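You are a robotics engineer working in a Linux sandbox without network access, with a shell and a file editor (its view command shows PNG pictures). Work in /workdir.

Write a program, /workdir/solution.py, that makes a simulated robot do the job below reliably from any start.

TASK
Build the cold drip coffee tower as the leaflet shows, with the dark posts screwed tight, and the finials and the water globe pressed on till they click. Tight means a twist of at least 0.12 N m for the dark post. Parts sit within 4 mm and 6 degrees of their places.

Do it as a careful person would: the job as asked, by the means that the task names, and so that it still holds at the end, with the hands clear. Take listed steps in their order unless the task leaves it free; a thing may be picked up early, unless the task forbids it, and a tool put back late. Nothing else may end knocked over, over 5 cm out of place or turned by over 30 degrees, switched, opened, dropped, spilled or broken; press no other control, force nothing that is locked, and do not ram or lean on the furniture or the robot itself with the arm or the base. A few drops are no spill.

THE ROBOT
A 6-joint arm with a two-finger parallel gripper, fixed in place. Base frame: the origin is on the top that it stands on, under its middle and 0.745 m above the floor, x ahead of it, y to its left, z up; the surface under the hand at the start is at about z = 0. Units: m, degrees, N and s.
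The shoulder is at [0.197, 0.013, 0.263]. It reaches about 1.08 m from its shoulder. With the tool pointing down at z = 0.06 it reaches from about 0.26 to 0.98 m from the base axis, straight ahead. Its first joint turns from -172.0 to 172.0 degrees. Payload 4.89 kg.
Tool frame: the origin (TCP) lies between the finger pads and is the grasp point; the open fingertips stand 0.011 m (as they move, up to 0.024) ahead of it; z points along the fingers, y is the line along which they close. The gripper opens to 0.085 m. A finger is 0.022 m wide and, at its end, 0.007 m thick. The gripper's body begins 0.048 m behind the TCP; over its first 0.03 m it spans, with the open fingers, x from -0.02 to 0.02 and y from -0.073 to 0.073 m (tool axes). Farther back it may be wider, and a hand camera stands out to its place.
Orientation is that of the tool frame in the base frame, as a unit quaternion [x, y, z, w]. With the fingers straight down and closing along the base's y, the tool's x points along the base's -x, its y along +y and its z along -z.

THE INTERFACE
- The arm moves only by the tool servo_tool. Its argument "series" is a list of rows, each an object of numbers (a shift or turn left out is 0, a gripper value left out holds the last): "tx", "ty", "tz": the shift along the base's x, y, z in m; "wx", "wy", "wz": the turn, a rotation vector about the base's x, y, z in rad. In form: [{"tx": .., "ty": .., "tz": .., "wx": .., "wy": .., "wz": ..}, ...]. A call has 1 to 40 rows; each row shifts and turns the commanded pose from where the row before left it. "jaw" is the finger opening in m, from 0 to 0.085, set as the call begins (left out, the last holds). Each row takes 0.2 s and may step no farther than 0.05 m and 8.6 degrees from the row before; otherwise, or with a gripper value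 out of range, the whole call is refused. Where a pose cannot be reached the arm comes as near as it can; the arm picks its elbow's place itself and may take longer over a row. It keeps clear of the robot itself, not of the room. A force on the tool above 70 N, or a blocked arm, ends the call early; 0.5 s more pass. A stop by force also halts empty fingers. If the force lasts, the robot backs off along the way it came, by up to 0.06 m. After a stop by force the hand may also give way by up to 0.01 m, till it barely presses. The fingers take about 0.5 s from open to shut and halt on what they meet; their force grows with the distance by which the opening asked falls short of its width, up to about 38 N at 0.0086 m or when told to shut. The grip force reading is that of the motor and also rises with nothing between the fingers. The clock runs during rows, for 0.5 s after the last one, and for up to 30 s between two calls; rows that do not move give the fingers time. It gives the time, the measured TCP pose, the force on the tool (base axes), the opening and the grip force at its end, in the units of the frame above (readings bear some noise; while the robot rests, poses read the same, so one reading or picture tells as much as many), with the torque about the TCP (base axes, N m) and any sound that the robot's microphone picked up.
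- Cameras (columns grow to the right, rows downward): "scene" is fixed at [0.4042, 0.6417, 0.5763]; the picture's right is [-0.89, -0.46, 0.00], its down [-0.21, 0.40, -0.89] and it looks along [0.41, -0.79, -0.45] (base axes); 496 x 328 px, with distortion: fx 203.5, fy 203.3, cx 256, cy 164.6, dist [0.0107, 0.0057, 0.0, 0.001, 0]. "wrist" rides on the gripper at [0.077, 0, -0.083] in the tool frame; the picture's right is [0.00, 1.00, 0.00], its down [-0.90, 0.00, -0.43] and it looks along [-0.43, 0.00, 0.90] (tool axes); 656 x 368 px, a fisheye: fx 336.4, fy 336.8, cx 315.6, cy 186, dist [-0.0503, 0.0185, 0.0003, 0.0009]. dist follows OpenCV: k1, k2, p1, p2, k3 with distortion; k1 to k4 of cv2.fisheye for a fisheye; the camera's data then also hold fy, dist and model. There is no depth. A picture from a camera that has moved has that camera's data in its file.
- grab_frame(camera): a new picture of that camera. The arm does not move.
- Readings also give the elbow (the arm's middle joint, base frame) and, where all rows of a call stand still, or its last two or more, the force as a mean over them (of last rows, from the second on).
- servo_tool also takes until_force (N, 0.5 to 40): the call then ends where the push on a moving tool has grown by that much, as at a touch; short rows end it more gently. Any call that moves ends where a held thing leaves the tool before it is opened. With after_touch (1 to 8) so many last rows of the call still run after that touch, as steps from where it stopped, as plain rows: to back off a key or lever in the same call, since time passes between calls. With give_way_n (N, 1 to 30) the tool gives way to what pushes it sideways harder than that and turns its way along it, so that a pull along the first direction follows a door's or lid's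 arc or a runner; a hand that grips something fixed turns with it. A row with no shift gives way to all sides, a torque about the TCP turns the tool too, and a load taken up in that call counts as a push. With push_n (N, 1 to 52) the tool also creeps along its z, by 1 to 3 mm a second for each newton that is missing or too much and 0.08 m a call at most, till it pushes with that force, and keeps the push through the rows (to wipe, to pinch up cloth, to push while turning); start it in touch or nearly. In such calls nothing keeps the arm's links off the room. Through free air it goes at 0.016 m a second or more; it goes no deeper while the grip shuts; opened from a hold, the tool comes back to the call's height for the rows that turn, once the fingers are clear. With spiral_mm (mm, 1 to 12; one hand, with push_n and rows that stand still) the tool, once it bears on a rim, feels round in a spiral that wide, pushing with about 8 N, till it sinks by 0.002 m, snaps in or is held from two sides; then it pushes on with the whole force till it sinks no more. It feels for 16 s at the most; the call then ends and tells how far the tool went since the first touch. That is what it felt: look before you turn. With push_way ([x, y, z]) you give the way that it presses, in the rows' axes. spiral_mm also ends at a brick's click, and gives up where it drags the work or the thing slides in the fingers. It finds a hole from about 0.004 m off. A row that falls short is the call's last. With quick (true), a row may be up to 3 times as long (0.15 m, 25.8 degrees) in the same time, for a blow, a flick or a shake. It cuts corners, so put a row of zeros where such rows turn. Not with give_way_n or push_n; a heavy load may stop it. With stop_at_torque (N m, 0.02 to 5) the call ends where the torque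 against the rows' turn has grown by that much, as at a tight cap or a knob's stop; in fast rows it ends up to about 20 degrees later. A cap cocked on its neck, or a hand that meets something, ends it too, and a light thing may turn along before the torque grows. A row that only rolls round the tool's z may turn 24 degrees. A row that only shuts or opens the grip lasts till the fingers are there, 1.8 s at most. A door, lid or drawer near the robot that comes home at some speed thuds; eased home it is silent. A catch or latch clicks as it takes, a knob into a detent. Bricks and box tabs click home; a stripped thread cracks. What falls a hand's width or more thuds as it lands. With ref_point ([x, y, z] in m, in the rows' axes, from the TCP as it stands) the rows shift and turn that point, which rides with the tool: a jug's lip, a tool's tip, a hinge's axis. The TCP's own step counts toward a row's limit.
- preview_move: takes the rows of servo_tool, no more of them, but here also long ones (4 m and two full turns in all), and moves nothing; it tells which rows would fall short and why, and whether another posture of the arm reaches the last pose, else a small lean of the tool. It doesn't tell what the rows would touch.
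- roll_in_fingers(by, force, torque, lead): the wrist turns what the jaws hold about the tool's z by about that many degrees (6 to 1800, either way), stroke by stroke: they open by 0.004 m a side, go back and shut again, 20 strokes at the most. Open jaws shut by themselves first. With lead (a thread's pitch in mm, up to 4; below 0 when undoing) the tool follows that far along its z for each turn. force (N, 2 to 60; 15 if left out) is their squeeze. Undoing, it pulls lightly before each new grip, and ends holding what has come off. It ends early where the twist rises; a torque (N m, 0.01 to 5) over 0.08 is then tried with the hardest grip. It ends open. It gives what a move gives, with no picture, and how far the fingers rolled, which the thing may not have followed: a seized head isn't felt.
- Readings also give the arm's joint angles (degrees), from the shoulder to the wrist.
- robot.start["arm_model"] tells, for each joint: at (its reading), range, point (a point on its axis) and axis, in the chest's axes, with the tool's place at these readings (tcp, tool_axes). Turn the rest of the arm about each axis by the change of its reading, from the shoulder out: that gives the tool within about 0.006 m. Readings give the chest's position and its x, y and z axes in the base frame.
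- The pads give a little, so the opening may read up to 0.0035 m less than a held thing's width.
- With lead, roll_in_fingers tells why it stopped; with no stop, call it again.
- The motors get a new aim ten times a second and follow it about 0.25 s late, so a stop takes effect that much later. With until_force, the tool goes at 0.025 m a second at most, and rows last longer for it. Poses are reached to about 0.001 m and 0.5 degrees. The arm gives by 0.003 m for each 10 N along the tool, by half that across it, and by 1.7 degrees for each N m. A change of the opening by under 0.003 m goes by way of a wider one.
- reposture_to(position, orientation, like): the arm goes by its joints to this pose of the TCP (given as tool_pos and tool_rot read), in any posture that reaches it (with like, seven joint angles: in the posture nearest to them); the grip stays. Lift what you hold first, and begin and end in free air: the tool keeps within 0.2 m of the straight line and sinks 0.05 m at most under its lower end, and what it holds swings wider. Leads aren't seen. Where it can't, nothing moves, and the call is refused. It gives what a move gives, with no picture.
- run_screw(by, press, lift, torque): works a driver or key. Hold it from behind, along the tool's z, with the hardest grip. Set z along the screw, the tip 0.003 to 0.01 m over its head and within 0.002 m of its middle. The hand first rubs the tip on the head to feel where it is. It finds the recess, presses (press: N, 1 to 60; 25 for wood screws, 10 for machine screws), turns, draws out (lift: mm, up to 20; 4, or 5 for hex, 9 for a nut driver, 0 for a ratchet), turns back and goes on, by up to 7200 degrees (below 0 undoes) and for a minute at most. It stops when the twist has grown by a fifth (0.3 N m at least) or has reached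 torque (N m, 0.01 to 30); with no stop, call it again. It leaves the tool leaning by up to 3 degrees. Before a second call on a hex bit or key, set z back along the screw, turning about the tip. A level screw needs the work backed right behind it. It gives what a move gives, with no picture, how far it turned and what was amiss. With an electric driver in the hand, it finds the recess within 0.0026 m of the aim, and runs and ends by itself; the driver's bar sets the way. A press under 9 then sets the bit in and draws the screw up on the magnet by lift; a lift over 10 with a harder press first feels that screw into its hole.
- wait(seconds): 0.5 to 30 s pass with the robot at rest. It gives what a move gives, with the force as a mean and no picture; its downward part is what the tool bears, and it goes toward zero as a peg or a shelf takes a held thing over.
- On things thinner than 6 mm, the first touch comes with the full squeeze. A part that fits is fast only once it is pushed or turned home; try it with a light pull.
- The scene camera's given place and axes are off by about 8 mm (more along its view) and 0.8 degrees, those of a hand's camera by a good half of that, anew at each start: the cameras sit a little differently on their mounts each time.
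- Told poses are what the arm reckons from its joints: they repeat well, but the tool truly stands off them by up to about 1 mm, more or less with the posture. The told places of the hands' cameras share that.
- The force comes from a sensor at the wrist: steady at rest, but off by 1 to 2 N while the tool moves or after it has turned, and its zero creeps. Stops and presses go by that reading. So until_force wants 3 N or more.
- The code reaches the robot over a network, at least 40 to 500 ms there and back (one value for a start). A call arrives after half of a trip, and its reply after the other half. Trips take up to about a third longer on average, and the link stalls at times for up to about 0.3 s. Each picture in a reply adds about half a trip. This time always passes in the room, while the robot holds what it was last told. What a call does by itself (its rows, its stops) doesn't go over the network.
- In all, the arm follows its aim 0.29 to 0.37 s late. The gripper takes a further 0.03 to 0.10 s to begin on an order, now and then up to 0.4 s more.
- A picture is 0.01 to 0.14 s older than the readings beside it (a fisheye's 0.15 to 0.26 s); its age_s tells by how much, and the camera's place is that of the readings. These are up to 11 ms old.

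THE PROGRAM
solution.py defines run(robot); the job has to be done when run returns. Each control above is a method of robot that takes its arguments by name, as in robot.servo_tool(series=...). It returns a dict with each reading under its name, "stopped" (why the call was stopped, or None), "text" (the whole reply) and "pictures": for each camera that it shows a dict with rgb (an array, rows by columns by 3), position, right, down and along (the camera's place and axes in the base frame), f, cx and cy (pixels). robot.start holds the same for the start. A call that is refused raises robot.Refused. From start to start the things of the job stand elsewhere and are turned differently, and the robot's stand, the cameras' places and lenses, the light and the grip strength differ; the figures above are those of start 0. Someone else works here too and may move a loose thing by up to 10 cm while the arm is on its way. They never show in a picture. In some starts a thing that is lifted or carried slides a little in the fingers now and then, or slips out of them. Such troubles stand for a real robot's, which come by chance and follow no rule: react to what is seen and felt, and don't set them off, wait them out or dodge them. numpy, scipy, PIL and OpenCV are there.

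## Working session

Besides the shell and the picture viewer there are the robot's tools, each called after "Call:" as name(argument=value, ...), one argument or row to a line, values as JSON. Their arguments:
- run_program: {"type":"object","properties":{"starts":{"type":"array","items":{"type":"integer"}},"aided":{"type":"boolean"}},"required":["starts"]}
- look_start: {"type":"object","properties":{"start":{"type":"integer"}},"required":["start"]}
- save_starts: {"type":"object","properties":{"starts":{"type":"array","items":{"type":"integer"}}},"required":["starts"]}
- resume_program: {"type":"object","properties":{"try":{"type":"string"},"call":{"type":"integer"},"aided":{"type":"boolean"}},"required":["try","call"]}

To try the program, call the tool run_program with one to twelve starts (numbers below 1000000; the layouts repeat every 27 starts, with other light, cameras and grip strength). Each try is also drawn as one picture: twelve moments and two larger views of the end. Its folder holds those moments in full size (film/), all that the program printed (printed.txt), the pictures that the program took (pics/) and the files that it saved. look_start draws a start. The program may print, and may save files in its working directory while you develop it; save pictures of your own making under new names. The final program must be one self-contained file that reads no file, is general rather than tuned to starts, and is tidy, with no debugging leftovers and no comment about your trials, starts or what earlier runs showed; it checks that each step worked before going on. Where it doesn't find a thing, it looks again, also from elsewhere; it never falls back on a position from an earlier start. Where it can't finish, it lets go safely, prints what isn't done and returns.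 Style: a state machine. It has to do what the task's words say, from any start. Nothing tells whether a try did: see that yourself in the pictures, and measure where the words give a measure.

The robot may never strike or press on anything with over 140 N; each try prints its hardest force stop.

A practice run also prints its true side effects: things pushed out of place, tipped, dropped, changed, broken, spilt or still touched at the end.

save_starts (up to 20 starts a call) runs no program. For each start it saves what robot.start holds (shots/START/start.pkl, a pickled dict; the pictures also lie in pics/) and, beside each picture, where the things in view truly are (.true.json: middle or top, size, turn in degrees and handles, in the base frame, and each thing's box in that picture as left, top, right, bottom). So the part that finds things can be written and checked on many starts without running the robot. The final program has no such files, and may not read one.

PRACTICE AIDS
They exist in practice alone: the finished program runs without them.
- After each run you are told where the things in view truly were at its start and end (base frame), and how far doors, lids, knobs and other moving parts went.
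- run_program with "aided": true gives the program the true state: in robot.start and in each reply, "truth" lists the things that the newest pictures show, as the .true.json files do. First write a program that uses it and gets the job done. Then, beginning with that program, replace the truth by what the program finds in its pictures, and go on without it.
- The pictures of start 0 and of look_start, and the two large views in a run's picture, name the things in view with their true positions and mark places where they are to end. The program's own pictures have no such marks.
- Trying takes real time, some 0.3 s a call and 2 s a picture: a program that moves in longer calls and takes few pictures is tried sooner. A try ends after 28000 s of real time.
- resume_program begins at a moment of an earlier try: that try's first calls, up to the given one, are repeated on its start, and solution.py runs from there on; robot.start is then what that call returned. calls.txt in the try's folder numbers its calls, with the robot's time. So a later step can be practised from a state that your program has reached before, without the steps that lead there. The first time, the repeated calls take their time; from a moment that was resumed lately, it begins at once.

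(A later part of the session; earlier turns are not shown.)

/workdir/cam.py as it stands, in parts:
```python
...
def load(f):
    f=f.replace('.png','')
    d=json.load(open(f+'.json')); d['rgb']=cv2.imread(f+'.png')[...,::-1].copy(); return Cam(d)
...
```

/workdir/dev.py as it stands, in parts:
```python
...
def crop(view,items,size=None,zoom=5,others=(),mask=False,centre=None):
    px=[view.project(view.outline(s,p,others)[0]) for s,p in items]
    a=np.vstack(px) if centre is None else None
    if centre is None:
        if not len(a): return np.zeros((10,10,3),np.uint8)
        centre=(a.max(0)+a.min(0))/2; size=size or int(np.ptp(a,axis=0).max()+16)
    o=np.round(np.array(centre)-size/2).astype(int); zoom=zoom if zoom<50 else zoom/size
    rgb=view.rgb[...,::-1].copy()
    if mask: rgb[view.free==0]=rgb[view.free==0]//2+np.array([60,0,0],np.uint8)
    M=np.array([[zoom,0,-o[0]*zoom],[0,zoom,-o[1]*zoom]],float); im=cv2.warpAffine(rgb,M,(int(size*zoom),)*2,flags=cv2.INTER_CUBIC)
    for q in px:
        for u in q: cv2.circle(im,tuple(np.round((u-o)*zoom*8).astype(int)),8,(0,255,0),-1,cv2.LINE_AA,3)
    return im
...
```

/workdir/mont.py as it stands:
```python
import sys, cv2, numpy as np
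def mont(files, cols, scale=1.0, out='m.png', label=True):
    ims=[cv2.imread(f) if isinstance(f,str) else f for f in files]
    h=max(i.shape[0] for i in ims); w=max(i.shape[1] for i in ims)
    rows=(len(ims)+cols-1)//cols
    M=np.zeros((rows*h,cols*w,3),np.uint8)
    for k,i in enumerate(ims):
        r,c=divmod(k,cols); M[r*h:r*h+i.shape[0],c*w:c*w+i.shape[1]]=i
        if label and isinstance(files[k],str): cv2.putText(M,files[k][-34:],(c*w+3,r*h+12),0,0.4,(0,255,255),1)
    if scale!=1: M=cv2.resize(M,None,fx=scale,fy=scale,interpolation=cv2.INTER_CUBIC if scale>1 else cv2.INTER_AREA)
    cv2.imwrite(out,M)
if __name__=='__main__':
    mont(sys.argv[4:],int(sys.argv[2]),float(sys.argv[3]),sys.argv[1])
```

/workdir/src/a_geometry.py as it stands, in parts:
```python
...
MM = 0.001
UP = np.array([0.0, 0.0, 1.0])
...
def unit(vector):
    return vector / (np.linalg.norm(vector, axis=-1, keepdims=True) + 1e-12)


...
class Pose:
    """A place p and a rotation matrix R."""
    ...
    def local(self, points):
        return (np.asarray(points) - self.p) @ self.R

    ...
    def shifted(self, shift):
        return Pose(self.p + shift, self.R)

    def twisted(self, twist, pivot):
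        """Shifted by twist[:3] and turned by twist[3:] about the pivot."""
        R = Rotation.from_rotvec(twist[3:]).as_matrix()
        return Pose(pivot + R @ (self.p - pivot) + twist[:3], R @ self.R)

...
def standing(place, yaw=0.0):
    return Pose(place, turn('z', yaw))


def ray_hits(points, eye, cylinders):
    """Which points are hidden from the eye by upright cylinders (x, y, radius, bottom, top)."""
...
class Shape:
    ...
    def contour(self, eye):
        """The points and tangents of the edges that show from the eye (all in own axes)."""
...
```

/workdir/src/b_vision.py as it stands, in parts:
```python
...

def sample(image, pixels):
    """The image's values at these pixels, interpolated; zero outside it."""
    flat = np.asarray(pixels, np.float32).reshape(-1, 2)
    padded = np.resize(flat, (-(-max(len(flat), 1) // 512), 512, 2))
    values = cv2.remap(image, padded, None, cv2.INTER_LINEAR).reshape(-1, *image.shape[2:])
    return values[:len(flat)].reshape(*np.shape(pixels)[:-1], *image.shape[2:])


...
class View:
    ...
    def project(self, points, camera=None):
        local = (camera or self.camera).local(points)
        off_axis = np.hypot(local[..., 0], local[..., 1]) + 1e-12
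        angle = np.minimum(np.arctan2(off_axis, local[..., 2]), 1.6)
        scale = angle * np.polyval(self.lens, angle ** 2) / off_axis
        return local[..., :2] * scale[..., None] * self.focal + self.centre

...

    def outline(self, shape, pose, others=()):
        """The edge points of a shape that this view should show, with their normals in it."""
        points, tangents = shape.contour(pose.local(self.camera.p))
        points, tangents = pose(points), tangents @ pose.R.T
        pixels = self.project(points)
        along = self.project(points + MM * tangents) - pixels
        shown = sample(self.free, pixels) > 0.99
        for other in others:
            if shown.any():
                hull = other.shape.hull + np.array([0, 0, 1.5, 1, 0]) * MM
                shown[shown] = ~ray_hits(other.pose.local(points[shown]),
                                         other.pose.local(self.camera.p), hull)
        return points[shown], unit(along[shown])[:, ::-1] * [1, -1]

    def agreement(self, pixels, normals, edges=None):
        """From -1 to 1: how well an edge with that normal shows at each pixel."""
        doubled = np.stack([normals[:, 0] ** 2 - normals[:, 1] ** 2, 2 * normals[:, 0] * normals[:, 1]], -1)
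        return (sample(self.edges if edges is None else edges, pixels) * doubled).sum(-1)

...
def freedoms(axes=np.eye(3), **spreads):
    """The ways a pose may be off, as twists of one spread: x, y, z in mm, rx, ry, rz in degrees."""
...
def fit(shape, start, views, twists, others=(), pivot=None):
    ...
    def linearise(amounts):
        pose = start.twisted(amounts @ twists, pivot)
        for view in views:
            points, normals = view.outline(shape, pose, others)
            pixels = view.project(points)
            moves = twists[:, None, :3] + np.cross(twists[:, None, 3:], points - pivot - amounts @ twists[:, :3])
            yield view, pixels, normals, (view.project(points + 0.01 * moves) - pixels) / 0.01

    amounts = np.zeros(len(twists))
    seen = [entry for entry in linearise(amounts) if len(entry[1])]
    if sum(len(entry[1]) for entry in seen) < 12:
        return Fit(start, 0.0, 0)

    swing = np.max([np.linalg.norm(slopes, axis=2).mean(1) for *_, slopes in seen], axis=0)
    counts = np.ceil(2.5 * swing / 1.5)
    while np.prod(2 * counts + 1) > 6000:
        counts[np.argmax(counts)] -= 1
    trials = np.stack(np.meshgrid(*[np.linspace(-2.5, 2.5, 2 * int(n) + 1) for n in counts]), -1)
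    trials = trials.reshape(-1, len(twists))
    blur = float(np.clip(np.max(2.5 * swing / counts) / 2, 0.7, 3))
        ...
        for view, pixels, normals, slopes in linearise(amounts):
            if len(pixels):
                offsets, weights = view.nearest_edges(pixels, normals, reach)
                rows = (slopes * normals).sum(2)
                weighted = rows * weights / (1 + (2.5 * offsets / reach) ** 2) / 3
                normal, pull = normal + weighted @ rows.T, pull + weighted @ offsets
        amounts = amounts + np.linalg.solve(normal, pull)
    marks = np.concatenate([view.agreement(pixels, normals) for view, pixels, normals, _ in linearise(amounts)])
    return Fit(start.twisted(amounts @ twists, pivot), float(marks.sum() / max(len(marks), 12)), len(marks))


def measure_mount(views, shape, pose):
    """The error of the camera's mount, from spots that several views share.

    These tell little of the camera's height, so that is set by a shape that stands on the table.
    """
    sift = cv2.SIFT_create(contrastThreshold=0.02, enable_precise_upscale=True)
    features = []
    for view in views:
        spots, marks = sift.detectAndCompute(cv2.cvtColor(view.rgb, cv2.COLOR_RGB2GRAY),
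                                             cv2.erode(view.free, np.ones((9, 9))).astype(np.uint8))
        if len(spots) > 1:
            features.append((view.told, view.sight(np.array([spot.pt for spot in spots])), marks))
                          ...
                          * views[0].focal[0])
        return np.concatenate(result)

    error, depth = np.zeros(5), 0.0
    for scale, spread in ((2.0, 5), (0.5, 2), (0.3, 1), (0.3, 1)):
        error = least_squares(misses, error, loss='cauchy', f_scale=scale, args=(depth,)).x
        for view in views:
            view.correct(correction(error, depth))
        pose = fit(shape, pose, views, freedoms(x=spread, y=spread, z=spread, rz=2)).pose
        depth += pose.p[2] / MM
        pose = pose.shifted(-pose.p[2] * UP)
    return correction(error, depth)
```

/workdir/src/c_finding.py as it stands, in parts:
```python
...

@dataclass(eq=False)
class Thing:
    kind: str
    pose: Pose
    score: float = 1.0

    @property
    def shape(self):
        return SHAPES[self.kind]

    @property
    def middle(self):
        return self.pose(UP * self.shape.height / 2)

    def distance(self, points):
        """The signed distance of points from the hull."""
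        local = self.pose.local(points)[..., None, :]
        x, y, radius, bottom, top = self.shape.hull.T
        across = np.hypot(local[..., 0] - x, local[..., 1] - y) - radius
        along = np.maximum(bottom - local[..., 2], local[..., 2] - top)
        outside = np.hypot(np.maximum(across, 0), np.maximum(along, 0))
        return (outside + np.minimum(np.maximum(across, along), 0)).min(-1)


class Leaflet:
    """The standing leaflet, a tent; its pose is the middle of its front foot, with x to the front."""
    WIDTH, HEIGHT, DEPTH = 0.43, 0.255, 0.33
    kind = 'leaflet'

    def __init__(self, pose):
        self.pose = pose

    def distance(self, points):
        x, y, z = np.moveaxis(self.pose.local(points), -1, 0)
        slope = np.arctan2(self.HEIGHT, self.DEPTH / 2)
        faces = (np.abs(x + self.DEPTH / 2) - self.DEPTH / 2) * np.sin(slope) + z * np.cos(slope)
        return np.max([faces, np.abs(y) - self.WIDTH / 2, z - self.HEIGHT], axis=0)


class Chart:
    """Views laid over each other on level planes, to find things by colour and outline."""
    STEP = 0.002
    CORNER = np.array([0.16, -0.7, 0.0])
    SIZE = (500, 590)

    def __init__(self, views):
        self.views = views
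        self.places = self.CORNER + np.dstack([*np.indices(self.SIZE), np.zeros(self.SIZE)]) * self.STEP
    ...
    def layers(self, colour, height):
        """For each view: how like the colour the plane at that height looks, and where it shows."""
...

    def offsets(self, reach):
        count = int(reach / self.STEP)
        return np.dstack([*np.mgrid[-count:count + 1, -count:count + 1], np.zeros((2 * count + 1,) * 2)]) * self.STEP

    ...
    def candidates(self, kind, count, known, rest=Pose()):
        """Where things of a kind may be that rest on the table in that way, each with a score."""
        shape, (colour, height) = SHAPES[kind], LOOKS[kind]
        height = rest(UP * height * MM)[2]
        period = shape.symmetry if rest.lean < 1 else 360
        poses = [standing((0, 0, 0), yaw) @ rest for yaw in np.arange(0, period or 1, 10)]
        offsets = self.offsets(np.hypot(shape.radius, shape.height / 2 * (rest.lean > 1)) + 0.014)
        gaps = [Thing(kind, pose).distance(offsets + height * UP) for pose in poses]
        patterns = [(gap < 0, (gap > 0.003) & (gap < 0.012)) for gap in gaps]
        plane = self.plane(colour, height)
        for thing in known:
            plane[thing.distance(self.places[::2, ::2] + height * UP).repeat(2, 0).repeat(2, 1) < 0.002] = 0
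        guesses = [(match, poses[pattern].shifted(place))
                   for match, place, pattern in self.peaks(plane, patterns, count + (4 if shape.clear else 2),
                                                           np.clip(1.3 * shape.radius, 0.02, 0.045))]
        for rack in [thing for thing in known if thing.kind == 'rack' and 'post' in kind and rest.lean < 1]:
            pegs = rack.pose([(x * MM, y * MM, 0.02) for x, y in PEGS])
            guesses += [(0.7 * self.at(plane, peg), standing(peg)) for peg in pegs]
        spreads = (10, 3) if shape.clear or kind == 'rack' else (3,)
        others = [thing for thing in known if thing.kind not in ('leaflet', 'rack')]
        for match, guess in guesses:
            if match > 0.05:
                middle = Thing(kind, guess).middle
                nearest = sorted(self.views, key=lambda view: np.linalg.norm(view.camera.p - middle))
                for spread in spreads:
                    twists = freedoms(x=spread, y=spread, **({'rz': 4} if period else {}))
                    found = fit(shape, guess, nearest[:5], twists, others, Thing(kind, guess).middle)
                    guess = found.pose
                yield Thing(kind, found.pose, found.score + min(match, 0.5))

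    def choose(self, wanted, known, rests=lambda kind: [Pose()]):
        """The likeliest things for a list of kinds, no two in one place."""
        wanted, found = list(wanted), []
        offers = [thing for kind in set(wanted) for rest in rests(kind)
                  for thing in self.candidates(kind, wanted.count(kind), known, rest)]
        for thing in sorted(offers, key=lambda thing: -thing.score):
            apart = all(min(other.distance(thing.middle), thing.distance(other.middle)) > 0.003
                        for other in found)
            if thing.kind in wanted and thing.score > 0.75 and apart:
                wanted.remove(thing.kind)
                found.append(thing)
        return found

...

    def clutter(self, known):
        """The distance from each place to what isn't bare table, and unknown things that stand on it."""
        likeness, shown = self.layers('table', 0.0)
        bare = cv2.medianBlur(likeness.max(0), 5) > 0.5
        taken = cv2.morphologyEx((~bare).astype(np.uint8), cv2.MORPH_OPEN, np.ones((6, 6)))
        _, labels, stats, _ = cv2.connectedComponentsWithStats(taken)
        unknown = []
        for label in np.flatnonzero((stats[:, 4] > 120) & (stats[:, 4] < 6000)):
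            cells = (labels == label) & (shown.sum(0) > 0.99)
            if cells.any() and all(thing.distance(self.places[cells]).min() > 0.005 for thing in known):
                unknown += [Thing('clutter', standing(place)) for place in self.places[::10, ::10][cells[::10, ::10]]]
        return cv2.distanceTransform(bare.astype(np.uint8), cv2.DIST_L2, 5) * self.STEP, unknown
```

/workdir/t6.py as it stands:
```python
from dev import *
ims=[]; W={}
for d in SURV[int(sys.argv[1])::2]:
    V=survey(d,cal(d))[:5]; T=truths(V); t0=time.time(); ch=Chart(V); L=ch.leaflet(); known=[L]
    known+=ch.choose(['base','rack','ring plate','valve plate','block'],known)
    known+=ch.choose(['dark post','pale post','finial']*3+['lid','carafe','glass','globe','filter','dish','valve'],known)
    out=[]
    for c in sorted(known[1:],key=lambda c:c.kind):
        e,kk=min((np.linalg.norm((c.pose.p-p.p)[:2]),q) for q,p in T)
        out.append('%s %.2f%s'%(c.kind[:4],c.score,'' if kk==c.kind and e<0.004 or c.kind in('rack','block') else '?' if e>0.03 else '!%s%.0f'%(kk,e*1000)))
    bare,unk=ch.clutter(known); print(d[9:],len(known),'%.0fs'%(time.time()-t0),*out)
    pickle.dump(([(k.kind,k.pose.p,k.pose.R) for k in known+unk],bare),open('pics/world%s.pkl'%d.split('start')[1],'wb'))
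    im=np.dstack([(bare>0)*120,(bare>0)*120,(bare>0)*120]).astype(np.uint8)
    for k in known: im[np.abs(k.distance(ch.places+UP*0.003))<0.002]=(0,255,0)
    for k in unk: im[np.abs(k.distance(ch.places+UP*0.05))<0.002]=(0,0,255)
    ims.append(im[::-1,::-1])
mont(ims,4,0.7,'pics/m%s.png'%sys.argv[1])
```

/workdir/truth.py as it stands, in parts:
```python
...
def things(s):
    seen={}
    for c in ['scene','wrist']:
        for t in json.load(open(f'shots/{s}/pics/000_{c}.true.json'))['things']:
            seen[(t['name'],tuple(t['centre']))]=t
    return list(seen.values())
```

View /workdir/pics/m0.png

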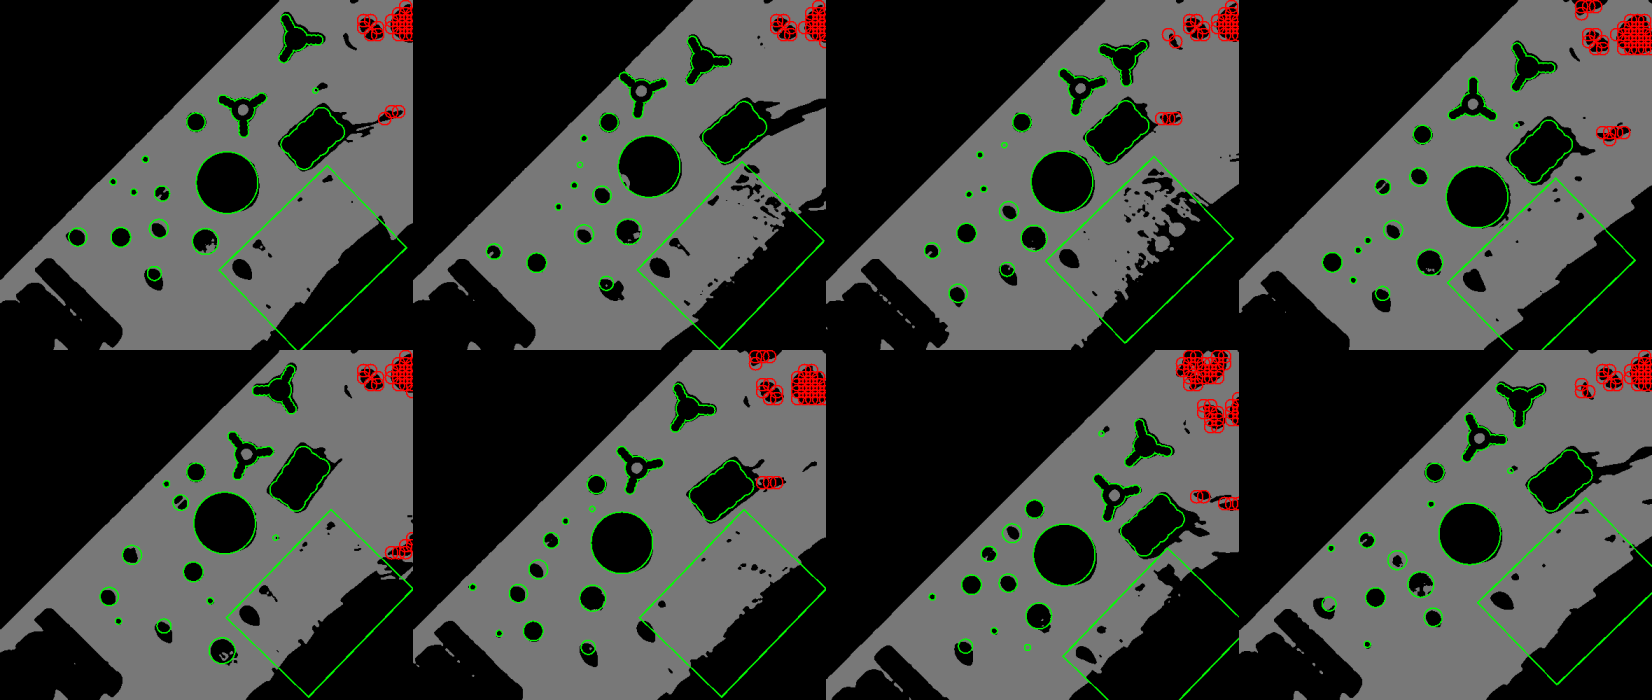

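```bash
cd /workdir; python - <<'E'
import pickle,numpy as np
s=pickle.load(open('shots/0/start.pkl','rb'))
for k,v in s.items():
    if k not in('pictures','text'): print(k,v)
for i in (1,2,5,11):
    s=pickle.load(open(f'shots/{i}/start.pkl','rb')); print(s['tool_pos'],s['joint angles'],s['arm_model']['point'])
E
cat runs/016_start0/printed.txt | cut -c1-260 | head -30
```

```text
stopped None
time 0.0
tool_pos [0.2292, -0.3684, 0.2718]
tool_rot [0.0, 1.0, 0.0, 0.0]
force [0.0, 0.0, 0.0]
wrist_torque [0.0, 0.0, 0.0]
width 0.0851
finger_force 0.1
joint angles [-84.6, -9.7, 0.0, 125.1, 115.4, 90.0, -84.7]
elbow [0.06, 0.0721, 0.6819]
chest position [-0.0001, 0.0001, 0.263]
chest axes [[1.0, 0.0, 0.0], [0.0, 1.0, 0.0], [0.0, 0.0, 1.0]]
arm_model {'at': [-84.64, -9.7, 0.0, 125.06, 115.4, 90.0, -84.67], 'range': [[-170.0, 170.0], [-95.0, 112.0], [0.0, 0.0], [2.0, 164.0], [-66.0, 273.0], [-170.0, 170.0], [-175.0, 175.0]], 'point': [[0.06, 0.0, 0.0], [0.1974, 0.0129, 0.0], [0.1974, 0.0129, 0.0], [0.0603, 0.0719, 0.419], [0.0934, -0.2807, 0.251], [0.2198, -0.2689, 0.251], [0.2291, -0.3685, 0.1511]], 'axis': [[0.0, 0.0, 1.0], [0.9956, 0.0934, 0.0], [0.0, 0.0, 0.0], [0.9956, 0.0934, 0.0], [-0.9956, -0.0934, 0.0], [-0.0934, 0.9956, -0.0007], [0.0001, -0.0007, -1.0]], 'slides': [False, False, False, False, False, False, False], 'tcp': [0.2292, -0.3686, 0.0091], 'tool_axes': [[-1.0, -0.0005, -0.0001], [-0.0005, 1.0, -0.0007], [0.0001, -0.0007, -1.0]]}
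[0.4339, -0.1444, 0.2864] [-40.7, -11.4, 0.0, 124.1, 112.8, 90.0, -40.7] [[0.06, 0.0, 0.0], [0.1499, 0.1047, 0.0], [0.1499, 0.1047, 0.0], [0.0006, 0.0602, 0.4166], [0.275, -0.1754, 0.2653], [0.3577, -0.0791, 0.2653], [0.4337, -0.1444, 0.1655]]
[0.2943, -0.3719, 0.3452] [-75.5, -8.3, 0.0, 112.5, 104.1, 90.0, -75.5] [[0.06, 0.0, 0.0], [0.1936, 0.0344, 0.0], [0.1936, 0.0344, 0.0], [0.0515, 0.0609, 0.4206], [0.1464, -0.3071, 0.3245], [0.2694, -0.2754, 0.3245], [0.2943, -0.3721, 0.2244]]
[0.2736, -0.3878, 0.2708] [-78.9, -4.0, 0.0, 120.4, 116.4, 89.8, -78.9] [[0.06, 0.0, 0.0], [0.1954, 0.0266, 0.0], [0.1954, 0.0266, 0.0], [0.0612, 0.0302, 0.424], [0.129, -0.3143, 0.2497], [0.2536, -0.2898, 0.2497], [0.2732, -0.3879, 0.1497]]
[0.4825, 0.064, 0.3433] [-9.7, -10.0, 0.0, 114.2, 104.1, 90.0, -9.7] [[0.06, 0.0, 0.0], [0.0832, 0.136, 0.0], [0.0832, 0.136, 0.0], [-0.0118, 0.0193, 0.4185], [0.3629, -0.0445, 0.3227], [0.3843, 0.0807, 0.3227], [0.4827, 0.0639, 0.2225]]
at 703.9 [0.897, -0.4215, 0.0543] e [ 0.4 -0.3  0.3] F [0.3, -0.6, -0.3] T [0.07, 0.04, 0.0] w 0.05 0.1 {'mean force': [0.4, -0.52, -0.11]}
grip 705.5 [0.897, -0.4215, 0.0544] e [ 0.4 -0.3  0.4] F [-0.2, -0.2, 0.4] T [0.04, -0.04, 0.01] w 0.0281 37.7 {'mean force': [-0.04, -0.34, 0.29]}
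touch 717.8 [0.6341, -0.1676, 0.2667] e [ 1.2 -0.6  7.7] F [0.0, 0.2, 0.2] T [-0.02, 0.0, 0.0] w 0.0281 37.7 {'stopped': 'stopped in row 15: the force on the tool chan'}
  after 718.9 [0.634, -0.1676, 0.2667] e [ 1.1 -0.6  7.7] F [0.0, 0.1, 0.0] T [-0.01, -0.01, 0.01] w 0.0281 38.3 {'mean force': [0.11, 0.06, -0.21]}
   press 720.5 [0.6341, -0.1677, 0.2667] e [ 0.1 -0.1  2. ] F [-0.3, -0.1, 4.3] T [0.06, 0.06, 0.0] w 0.0281 38.2 {'mean force': [-0.34, -0.06, 4.37]}
   press 722.2 [0.6342, -0.1678, 0.2666] e [ 0.2 -0.2  3.9] F [-1.1, 1.0, 8.4] T [0.0, 0.07, 0.0] w 0.0281 38.0 {'mean force': [-0.97, 0.7, 8.52]}
   back 724.0 [0.6342, -0.1677, 0.2667] e [ 0.2 -0.1  0. ] F [-0.3, -0.1, 0.4] T [0.04, 0.0, 0.0] w 0.0281 37.9 {'mean force': [-0.1, 0.1, 0.74]}
TRUTH [([0.637, -0.169, 0.237], -46.0, 1)]
at 737.0 [0.3787, 0.0383, 0.0853] e [0.1 0.1 0.3] F [-1.0, 0.1, -0.1] T [-0.01, -0.14, 0.0] w 0.0755 0.1 {'mean force': [-0.69, -0.04, -0.09]}
grip 738.7 [0.3788, 0.0381, 0.0855] e [ 0.2 -0.1  0.5] F [1.5, 0.3, 0.6] T [-0.01, -0.02, 0.0] w 0.0514 37.2 {'mean force': [-0.93, 0.3, 3.13]}
touch 752.3 [0.6364, -0.1691, 0.336] e [ 0.1 -0.3  6. ] F [0.5, 0.6, 0.5] T [-0.12, -0.03, 0.0] w 0.0511 37.3 {'stopped': 'stopped in row 12: the force on the tool chan', 'heard': 'snap'}
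  after 753.4 [0.6364, -0.1691, 0.336] e [ 0.1 -0.3  6. ] F [0.3, 0.6, -0.1] T [-0.11, -0.04, 0.0] w 0.0511 37.0 {'mean force': [0.36, 0.69, -0.07]}
   press 755.0 [0.6365, -0.1691, 0.336] e [0.1 0.  2. ] F [0.0, 0.4, 2.0] T [-0.07, -0.06, 0.0] w 0.0511 37.6 {'mean force': [0.19, 0.52, 2.02]}
   press 756.7 [0.6368, -0.1692, 0.3359] e [ 0.4 -0.1  3.9] F [0.2, 1.0, 6.7] T [-0.1, 0.09, 0.0] w 0.0511 37.2 {'mean force': [0.0, 0.9, 6.27]}
   press 758.3 [0.6364, -0.1694, 0.3359] e [ 0.  -0.3  5.9] F [1.3, 0.8, 10.4] T [0.03, 0.08, 0.0] w 0.0511 37.4 {'mean force': [1.09, 1.03, 10.53]}
   press 760.0 [0.6367, -0.169, 0.3359] e [0.3 0.1 7.9] F [0.3, -0.4, 14.5] T [-0.02, 0.08, 0.0] w 0.0511 37.1 {'mean force': [0.4, -0.2, 14.29]}
   press 761.6 [0.6373, -0.1692, 0.3356] e [ 0.9 -0.1  9.6] F [-0.6, 0.4, 19.0] T [-0.04, 0.06, 0.0] w 0.0511 37.6 {'mean force': [-0.24, 0.51, 18.9]}
   press 763.3 [0.6371, -0.1694, 0.3356] e [ 0.7 -0.3 11.6] F [0.4, 0.7, 22.7] T [0.03, 0.09, 0.0] w 0.0511 36.9 {'mean force': [0.49, 0.72, 22.7]}
   back 765.7 [0.637, -0.1693, 0.3358] e [ 0.6 -0.2  1.8] F [0.8, 0.9, 1.3] T [-0.22, -0.09, 0.0] w 0.0511 37.2 {'mean force': [0.97, 0.84, 1.53]}
TRUTH []
at 780.8 [0.4813, 0.1329, 0.0431] e [ 0.3 -0.1  0.1] F [0.9, -0.2, 0.7] T [0.04, 0.14, 0.0] w 0.0396 0.1 {'mean force': [0.97, -0.25, 0.52]}
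grip 782.6 [0.4813, 0.1329, 0.0432] e [ 0.3 -0.1  0.2] F [0.5, -0.1, 0.8] T [0.04, 0.09, -0.01] w 0.0178 38.0 {'mean force': [0.67, -0.11, 0.7]}
touch 794.5 [0.6366, -0.1679, 0.3666] e [ 0.3  0.9 11.6] F [0.1, -0.2, 1.0] T [0.0, 0.0, 0.0] w 0.0178 37.9 {'stopped': 'stopped in row 9: the force on the tool chang'}
  after 795.6 [0.6366, -0.1678, 0.3666] e [ 0.3  1.  11.6] F [0.1, 0.0, 0.7] T [-0.04, 0.0, 0.0] w 0.0178 37.7 {'mean force': [0.19, -0.16, 0.91]}
TRUTH [([0.636, -0.168, 0.339], 115.0, 1)]
```

```bash
cd /workdir
grep -h -i "roll\|touch" runs/010_start0/printed.txt | cut -c1-420 | head -14; echo; grep -h -i "touch\|TRUTH" runs/011_start0/printed.txt runs/013_start0/printed.txt runs/014_start0/printed.txt| cut -c1-200 | head -20; python - <<'E'
from dev import *
s=pickle.load(open('runs/016_start0/end.pkl','rb')); print({k:v for k,v in s['last'].items() if k!='text'}); print(s['last']['text'])
for f in sorted(glob.glob('pics/world*.pkl')):
    W=pickle.load(open(f,'rb'))[0]
    r=sorted((round(float(np.hypot(p[0]-.06,p[1])),3),k) for k,p,R in W if k not in('clutter','leaflet'))
    print(f[10:-4],r[0],r[-3:])
E
```

```text
  touch 159.2 [0.5887, -0.212, 0.1163] e [-0.8  0.3 11.3] F [0.0, 0.0, 0.9] T [-0.07, 0.08, 0.0] w 0.0218 38.1 {'stopped': 'stopped in row 7: the force on the tool chang'}
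roll 222.2 [0.5885, -0.2113, 0.1122] e [-0.2  0.7 -4.1] F [-1.0, 5.8, 1.2] T [-0.71, -0.23, 0.0] w 0.0333 0.0 {'mean force': [-1.29, 6.09, 0.75], 'fingers rolled': 1080.0, 'strokes': 7}
  touch 249.9 [0.6258, -0.107, 0.1167] e [ 0.7  0.2 11.7] F [-0.3, 0.1, -2.6] T [-0.01, -0.19, 0.0] w 0.0218 37.3 {'stopped': 'stopped in row 7: the force on the tool chang'}
roll 314.0 [0.6219, -0.1056, 0.1135] e [-3.6  1.5 -4.2] F [-1.4, 6.5, 0.6] T [-0.81, -0.26, 0.0] w 0.034 0.0 {'mean force': [-1.63, 6.69, 0.63], 'fingers rolled': 1070.0, 'strokes': 7}
  touch 339.3 [0.6373, -0.1695, 0.1053] e [-0.2  0.5  5.3] F [0.2, 0.5, 1.4] T [0.01, 0.1, 0.01] w 0.0437 37.7 {'stopped': 'stopped in row 7: the force on the tool chang'}
  touch 361.2 [0.6464, -0.173, 0.1616] e [ 0.4 -0.1 33.6] F [0.5, 0.0, 0.4] T [0.03, 0.1, 0.01] w 0.0681 37.9 {'stopped': 'stopped in row 5: the force on the tool chang'}
  touch 384.9 [0.6361, -0.1714, 0.2112] e [-1.4 -1.4 31.2] F [-1.1, -2.3, 2.3] T [0.06, 0.2, 0.0] w 0.0496 36.0 {'stopped': 'stopped in row 2: the force on the tool chang'}
  touch 412.4 [0.6382, -0.1687, 0.1927] e [0.7 1.3 7.7] F [-0.8, 1.2, 1.3] T [-0.12, -0.12, -0.01] w 0.01 38.0 {'stopped': 'stopped in row 19: the force on the tool chan'}
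  touch 436.8 [0.638, -0.1696, 0.209] e [0.5 0.4 4. ] F [0.4, 0.7, 0.7] T [-0.02, 0.09, 0.01] w 0.0536 37.5 {'stopped': 'stopped in row 6: the force on the tool chang'}

TRUTH [([0.824, -0.214, 0.005], 57.0, 0)]
  touch 440.7 [0.6972, -0.187, 0.2276] e [-0.4 -0.2  7.6] F [-0.9, -0.2, 0.7] T [0.05, -0.15, 0.0] w 0.0185 37.7 {'stopped': 'stopped in row 8: the force on the tool chang', 'hardest press of base, tr
  touch 464.5 [0.5894, -0.2118, 0.2278] e [-0.2  0.3  7.8] F [-1.1, 0.0, 1.3] T [0.05, -0.1, 0.01] w 0.0185 37.2 {'stopped': 'stopped in row 8: the force on the tool chang', 'hardest press of base, tr
  touch 490.1 [0.6127, -0.0936, 0.2267] e [-9.  12.4  6.7] F [-0.8, 0.1, 0.7] T [-0.01, -0.12, 0.02] w 0.0166 37.8 {'stopped': 'stopped in row 8: the force on the tool chang', 'hardest press of base, 
TRUTH [([0.65, -0.018, 0.01], 164.0, 90), ([0.59, -0.212, 0.189], 88.0, 1), ([0.698, -0.187, 0.188], 118.0, 1)]
  touch 521.4 [0.645, -0.1708, 0.2433] e [0.1 0.1 0.3] F [0.8, -0.3, 0.6] T [0.05, 0.12, -0.01] w 0.0 31.0 {'hardest press of base, trunk or arm so far': '96 N', 'stops so far': 2}
TRUTH [([0.824, -0.214, 0.005], 57.0, 0)]
TRUTH [([0.519, 0.007, 0.023], 57.0, 16)]
  touch 446.0 [0.6985, -0.1859, 0.2526] e [ 0.9  0.9 32.6] F [-1.0, -0.1, 3.2] T [0.09, -0.13, 0.02] w 0.0185 37.8 {'stopped': 'stopped in row 3: the force on the tool chang'}
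  touch 473.4 [0.5887, -0.212, 0.2263] e [-0.9  0.1  6.3] F [0.1, -0.4, 0.3] T [0.17, 0.0, 0.01] w 0.0185 37.9 {'stopped': 'stopped in row 8: the force on the tool chang'}
  touch 499.8 [0.6215, -0.1062, 0.2271] e [-0.2 -0.2  7.1] F [0.8, 0.6, 0.9] T [-0.04, 0.15, 0.0] w 0.0185 38.2 {'stopped': 'stopped in row 8: the force on the tool chang'}
TRUTH [([0.622, -0.106, 0.189], 148.0, 1), ([0.589, -0.212, 0.189], 88.0, 1), ([0.731, -0.317, 0.009], 133.0, 90)]
  touch 526.4 [0.644, -0.1718, 0.2634] e [-0.9 -0.9 20.4] F [-0.8, -0.5, -0.8] T [0.08, -0.12, 0.01] w 0.0681 37.8 {'stopped': 'stopped in row 7: the force on the tool chang'}
TRUTH [([0.626, -0.18, 0.233], 120.0, 49)]
TRUTH [([0.517, 0.008, 0.005], 57.0, 0)]
  touch 493.0 [0.698, -0.1875, 0.2264] e [ 0.4 -0.7  6.4] F [0.9, -0.4, 0.2] T [0.07, 0.1, 0.0] w 0.0185 37.9 {'stopped': 'stopped in row 8: the force on the tool chang'}
  touch 520.4 [0.5893, -0.2115, 0.2277] e [-0.3  0.6  7.7] F [-0.6, -0.6, 1.6] T [0.04, -0.08, 0.0] w 0.0185 37.5 {'stopped': 'stopped in row 8: the force on the tool chang'}
  touch 548.5 [0.6218, -0.1065, 0.2265] e [ 0.1 -0.5  6.5] F [-1.0, 0.1, 0.7] T [0.18, -0.1, 0.0] w 0.0185 37.6 {'stopped': 'stopped in row 8: the force on the tool chang'}
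TRUTH [([0.622, -0.106, 0.189], 149.0, 1), ([0.59, -0.212, 0.189], 88.0, 1), ([0.697, -0.187, 0.188], 119.0, 1)]
  touch 576.3 [0.6444, -0.1697, 0.2504] e [-0.5  1.2  7.4] F [0.1, -1.1, 0.6] T [0.13, 0.0, 0.0] w 0.0681 38.1 {'stopped': 'stopped in row 10: the force on the tool chan'}
{'stopped': None, 'time': 799.6, 'tool_pos': [0.6365, -0.1679, 0.4261], 'tool_rot': [0.149, 0.989, 0.0, 0.002], 'force': [0.1, 0.3, -0.2], 'mean force': [0.27, 0.42, -0.15], 'wrist_torque': [-0.04, 0.01, -0.02], 'width': 0.0403, 'finger_force': 0.0, 'joint angles': [-29.2, 12.6, 0.0, 78.9, 91.6, 89.9, -12.0], 'elbow': [0.1441, -0.039, 0.6782], 'chest position': [-0.0001, 0.0001, 0.263], 'chest axes': [[1.0, 0.0, 0.0], [0.0, 1.0, 0.0], [0.0, 0.0, 1.0]], 'truth': [{'name': 'tower base', 'centre': [0.636, -0.168, 0.018], 'size': [0.176, 0.176, 0.035], 'yaw': 133.0, 'tilt': 0, 'foot_top_z': [0.0, 0.035]}, {'name': 'pale post', 'centre': [0.622, -0.106, 0.189], 'size': [0.019, 0.019, 0.124], 'yaw': 149.0, 'tilt': 1, 'foot_top_z': [0.127, 0.252]}, {'name': 'pale post', 'centre': [0.589, -0.212, 0.189], 'size': [0.019, 0.019, 0.124], 'yaw': 87.0, 'tilt': 1, 'foot_top_z': [0.127, 0.251]}, {'name': 'pale post', 'centre': [0.697, -0.187, 0.188], 'size': [0.019, 0.019, 0.124], 'yaw': 117.0, 'tilt': 1, 'foot_top_z': [0.126, 0.25]}, {'name': 'coffee carafe', 'centre': [0.637, -0.169, 0.065], 'size': [0.073, 0.073, 0.082], 'yaw': 131.0, 'tilt': 0, 'foot_top_z': [0.024, 0.106]}, {'name': 'wide ring plate', 'centre': [0.651, -0.173, 0.122], 'size': [0.136, 0.122, 0.01], 'yaw': -107.0, 'tilt': 1, 'foot_top_z': [0.116, 0.128]}, {'name': 'grounds glass', 'centre': [0.637, -0.169, 0.154], 'size': [0.052, 0.052, 0.07], 'yaw': 127.0, 'tilt': 1, 'foot_top_z': [0.119, 0.189]}, {'name': 'drip dish', 'centre': [0.638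, -0.17, 0.19], 'size': [0.054, 0.054, 0.017], 'yaw': 140.0, 'tilt': 1, 'foot_top_z': [0.182, 0.199]}, {'name': 'valve plate', 'centre': [0.625, -0.18, 0.236], 'size': [0.136, 0.122, 0.01], 'yaw': 133.0, 'tilt': 1, 'foot_top_z': [0.23, 0.242]}, {'name': 'drip valve', 'centre': [0.636, -0.169, 0.237], 'size': [0.028, 0.028, 0.052], 'yaw': -45.0, 'tilt': 1, 'foot_top_z': [0.211, 0.263]}, {'name': 'globe lid', 'centre': [0.636, -0.168, 0.339], 'size': [0.056, 0.056, 0.031], 'yaw': 115.0, 'tilt': 1, 'foot_top_z': [0.323, 0.355]}, {'name': 'dark post', 'centre': [0.621, -0.106, 0.084], 'size': [0.023, 0.023, 0.118], 'yaw': 142.0, 'tilt': 0, 'foot_top_z': [0.025, 0.143]}, {'name': 'brass finial', 'centre': [0.697, -0.187, 0.253], 'size': [0.018, 0.018, 0.025], 'yaw': 156.0, 'tilt': 1, 'foot_top_z': [0.24, 0.265]}, {'name': 'dark post', 'centre': [0.589, -0.212, 0.084], 'size': [0.023, 0.023, 0.118], 'yaw': 134.0, 'tilt': 0, 'foot_top_z': [0.025, 0.143]}, {'name': 'brass finial', 'centre': [0.59, -0.212, 0.254], 'size': [0.018, 0.018, 0.025], 'yaw': 115.0, 'tilt': 1, 'foot_top_z': [0.242, 0.267]}, {'name': 'dark post', 'centre': [0.697, -0.187, 0.083], 'size': [0.023, 0.023, 0.118], 'yaw': 136.0, 'tilt': 0, 'foot_top_z': [0.024, 0.142]}]}
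time: 799.6
tool_pos: [0.6365, -0.1679, 0.4261]
tool_rot: [0.149, 0.989, 0.0, 0.002]
force: [0.1, 0.3, -0.2]
mean force: [0.27, 0.42, -0.15]
wrist_torque: [-0.04, 0.01, -0.02]
width: 0.0403
finger_force: 0.0
joint angles: [-29.2, 12.6, 0.0, 78.9, 91.6, 89.9, -12.0]
elbow: [0.1441, -0.039, 0.6782]
chest position: [-0.0001, 0.0001, 0.263]
chest axes: [[1.0, 0.0, 0.0], [0.0, 1.0, 0.0], [0.0, 0.0, 1.0]]
0 (0.32, 'globe') [(0.884, 'dark post'), (0.94, 'valve'), (1.053, 'valve plate')]
1 (0.286, 'globe') [(0.783, 'dark post'), (0.843, 'valve'), (0.965, 'valve plate')]
10 (0.25, 'globe') [(0.85, 'pale post'), (0.872, 'dark post'), (0.98, 'valve plate')]
11 (0.311, 'carafe') [(0.872, 'pale post'), (0.901, 'dark post'), (1.04, 'valve plate')]
12 (0.265, 'globe') [(0.816, 'dark post'), (0.913, 'valve'), (0.932, 'valve plate')]
13 (0.323, 'glass') [(0.861, 'pale post'), (0.883, 'dark post'), (1.035, 'valve plate')]
14 (0.282, 'finial') [(0.897, 'pale post'), (0.915, 'dark post'), (1.008, 'valve plate')]
2 (0.299, 'globe') [(0.894, 'pale post'), (0.912, 'dark post'), (0.988, 'valve plate')]
3 (0.295, 'finial') [(0.913, 'pale post'), (0.937, 'dark post'), (1.011, 'valve plate')]
4 (0.28, 'glass') [(0.872, 'dark post'), (0.881, 'ring plate'), (1.002, 'valve plate')]
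5 (0.255, 'globe') [(0.938, 'dark post'), (0.954, 'valve'), (0.991, 'valve plate')]
6 (0.269, 'globe') [(0.823, 'ring plate'), (0.836, 'dark post'), (0.97, 'valve plate')]
7 (0.201, 'globe') [(0.728, 'dark post'), (0.745, 'ring plate'), (0.891, 'valve plate')]
8 (0.286, 'carafe') [(0.879, 'pale post'), (0.887, 'dark post'), (1.035, 'valve plate')]
9 (0.317, 'globe') [(0.871, 'dark post'), (0.94, 'valve'), (0.996, 'valve plate')]
```

```bash
cd /workdir; python - <<'E'
a=open('src/a_geometry.py').read(); b=open('src/b_vision.py').read(); c=open('src/c_finding.py').read()
# move Thing and Leaflet to the geometry part
i=c.index("@dataclass(eq=False)\nclass Thing"); j=c.index("class Chart:")
blk=c[i:j]; c=c[:i]+c[j:]
blk=blk.replace('''    def distance(self, points):
        """The signed distance of points from the hull."""''','''    @property
    def top(self):
        return self.pose(UP * self.shape.height)

    @property
    def extent(self):
        return np.hypot(self.shape.radius, self.shape.height / 2)

    def at(self, pose):
        return Thing(self.kind, pose)

    def distance(self, points):
        """The signed distance of points from the hull."""''')
blk=blk.replace('''    kind = 'leaflet'

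    def __init__(self, pose):
        self.pose = pose
''','''    kind, extent = 'leaflet', 0.38

    def __init__(self, pose):
        self.pose = pose
        self.middle = pose((-self.DEPTH / 2, 0, 0))
''')
a=a+"\n\n"+blk.rstrip()+"\n"
i=b.index("@dataclass\nclass Fit"); j=b.index("    amounts = np.zeros(len(twists))")
b=b[:i]+'''@dataclass
class Fit:
    motion: Pose
    score: float
    points: int


def fit(things, views, twists, others=(), pivot=None):
    """The motion, of up to some 2.5 spreads along the twists, that lays things on the views' edges."""
    pivot = things[0].middle if pivot is None else pivot
    others = [other for other in others if other not in things and other.kind not in SEE_THROUGH]

    def linearise(amounts):
        motion = Pose().twisted(amounts @ twists, pivot)
        moved = [thing.at(motion @ thing.pose) for thing in things]
        for view in views:
            outlines = [view.outline(thing, [*others, *moved]) for thing in moved]
            points, normals = (np.vstack(part) for part in zip(*outlines))
            pixels = view.project(points)
            moves = twists[:, None, :3] + np.cross(twists[:, None, 3:], points - motion(pivot))
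            yield view, pixels, normals, (view.project(points + 0.01 * moves) - pixels) / 0.01

'''+b[j:]
b=b.replace("return Fit(start, 0.0, 0)","return Fit(Pose(), 0.0, 0)").replace("return Fit(start.twisted(amounts @ twists, pivot),","return Fit(Pose().twisted(amounts @ twists, pivot),")
i=b.index("    def outline(self"); j=b.index("    def agreement(")
b=b[:i]+'''    def outline(self, thing, others=()):
        """The edge points of a thing that this view should show, with their normals in it."""
        eye = self.camera.p
        points, tangents = thing.shape.contour(thing.pose.local(eye))
        points, tangents = thing.pose(points), tangents @ thing.pose.R.T
        pixels = self.project(points)
        along = self.project(points + MM * tangents) - pixels
        shown = sample(self.free, pixels) > 0.99
        sight = unit(thing.middle - eye)
        for other in others:
            aside = np.linalg.norm(np.cross(other.middle - eye, sight))
            if other is not thing and shown.any() and aside < other.extent + thing.extent:
                hull = other.shape.hull + np.array([0, 0, 1.5, 1, 0]) * MM
                shown[shown] = ~ray_hits(other.pose.local(points[shown]), other.pose.local(eye), hull)
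        return points[shown], unit(along[shown])[:, ::-1] * [1, -1]

'''+b[j:]
b=b.replace("def measure_mount(views, shape, pose):","def measure_mount(views, thing):").replace("set by a shape that stands","set by a thing that stands")
b=b.replace("""        pose = fit(shape, pose, views, freedoms(x=spread, y=spread, z=spread, rz=2)).pose
        depth += pose.p[2] / MM
        pose = pose.shifted(-pose.p[2] * UP)
""","""        pose = fit([thing], views, freedoms(x=spread, y=spread, z=spread, rz=2)).motion @ thing.pose
        depth += pose.p[2] / MM
        thing = thing.at(pose.shifted(-pose.p[2] * UP))
""")
b=b.replace("\n\ndef sample(","SEE_THROUGH = ('leaflet', 'rack', 'clutter')\n\n\ndef sample(",1)
i=c.index("        others = [thing for thing in known if"); j=c.index("    def choose(")
c=c[:i]+'''        for match, pose in guesses:
            if match > 0.05:
                thing = Thing(kind, pose)
                nearest = sorted(self.views, key=lambda view: np.linalg.norm(view.camera.p - thing.middle))
                for spread in spreads:
                    twists = freedoms(x=spread, y=spread, **({'rz': 4} if period else {}))
                    found = fit([thing], nearest[:5], twists, known)
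                    thing = Thing(kind, found.motion @ thing.pose, found.score + min(match, 0.5))
                yield thing

'''+c[j:]
i=c.index("    def clutter(self, known):")
c=c[:i]+'''    def ground(self, known):
        """How far each place lies inside the table's usable part, and the unknown things on it."""
        likeness, shown = self.layers('table', 0.0)
        usable = cv2.medianBlur(likeness.max(0), 5) > 0.5
        taken = cv2.morphologyEx(np.uint8(~usable), cv2.MORPH_OPEN, np.ones((6, 6)))
        _, labels, stats, _ = cv2.connectedComponentsWithStats(taken)
        unknown = []
        for label in np.flatnonzero((stats[:, 4] > 120) & (stats[:, 4] < 6000)):
            cells = (labels == label) & (shown.sum(0) > 0.99)
            if cells.any() and all(thing.distance(self.places[cells]).min() > (0.08 if thing.kind == 'rack' else 0.005)
                                   for thing in known):
                unknown += [Thing('clutter', standing(place))
                            for place in self.places[::12, ::12][cells[::12, ::12]]]
        for thing in known:
            usable |= self.distances(thing, 0.005) < 0.012
        return cv2.distanceTransform(np.uint8(usable), cv2.DIST_L2, 5) * self.STEP, unknown
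'''
c=c.replace("plane[thing.distance(self.places[::2, ::2] + height * UP).repeat(2, 0).repeat(2, 1) < 0.002] = 0","plane[self.distances(thing, height) < 0.002] = 0")
c=c.replace("    def offsets(self, reach):",'''    def distances(self, thing, height):
        return thing.distance(self.places[::2, ::2] + height * UP).repeat(2, 0).repeat(2, 1)

    def offsets(self, reach):''')
open('src/a_geometry.py','w').write(a); open('src/b_vision.py','w').write(b); open('src/c_finding.py','w').write(c)
s=open('t6.py').read().replace('ch.clutter','ch.ground'); open('t6.py','w').write(s)
s=open('dev.py').read().replace("view.outline(s,p,others)[0]) for s,p in items","view.outline(t,list(others))[0]) for t in items"); open('dev.py','w').write(s)
E
(python t6.py 0 > /tmp/a0 2>&1 &  sleep 1; python t6.py 1 > /tmp/a1 2>&1; wait); cat /tmp/a0 /tmp/a1 | cut -c1-14 | tr '\n' ' '; grep -c '!' /tmp/a0 /tmp/a1
```

```text
start0 22 7s b start2 22 7s b start4 22 7s b start6 22 7s b start8 22 7s b start10 22 7s  start12 22 7s  start14 22 6s  start1 22 7s b start3 22 7s b start5 22 7s b start7 22 7s b start9 22 7s b start11 22 7s  start13 22 7s  /tmp/a0:0
/tmp/a1:0
```

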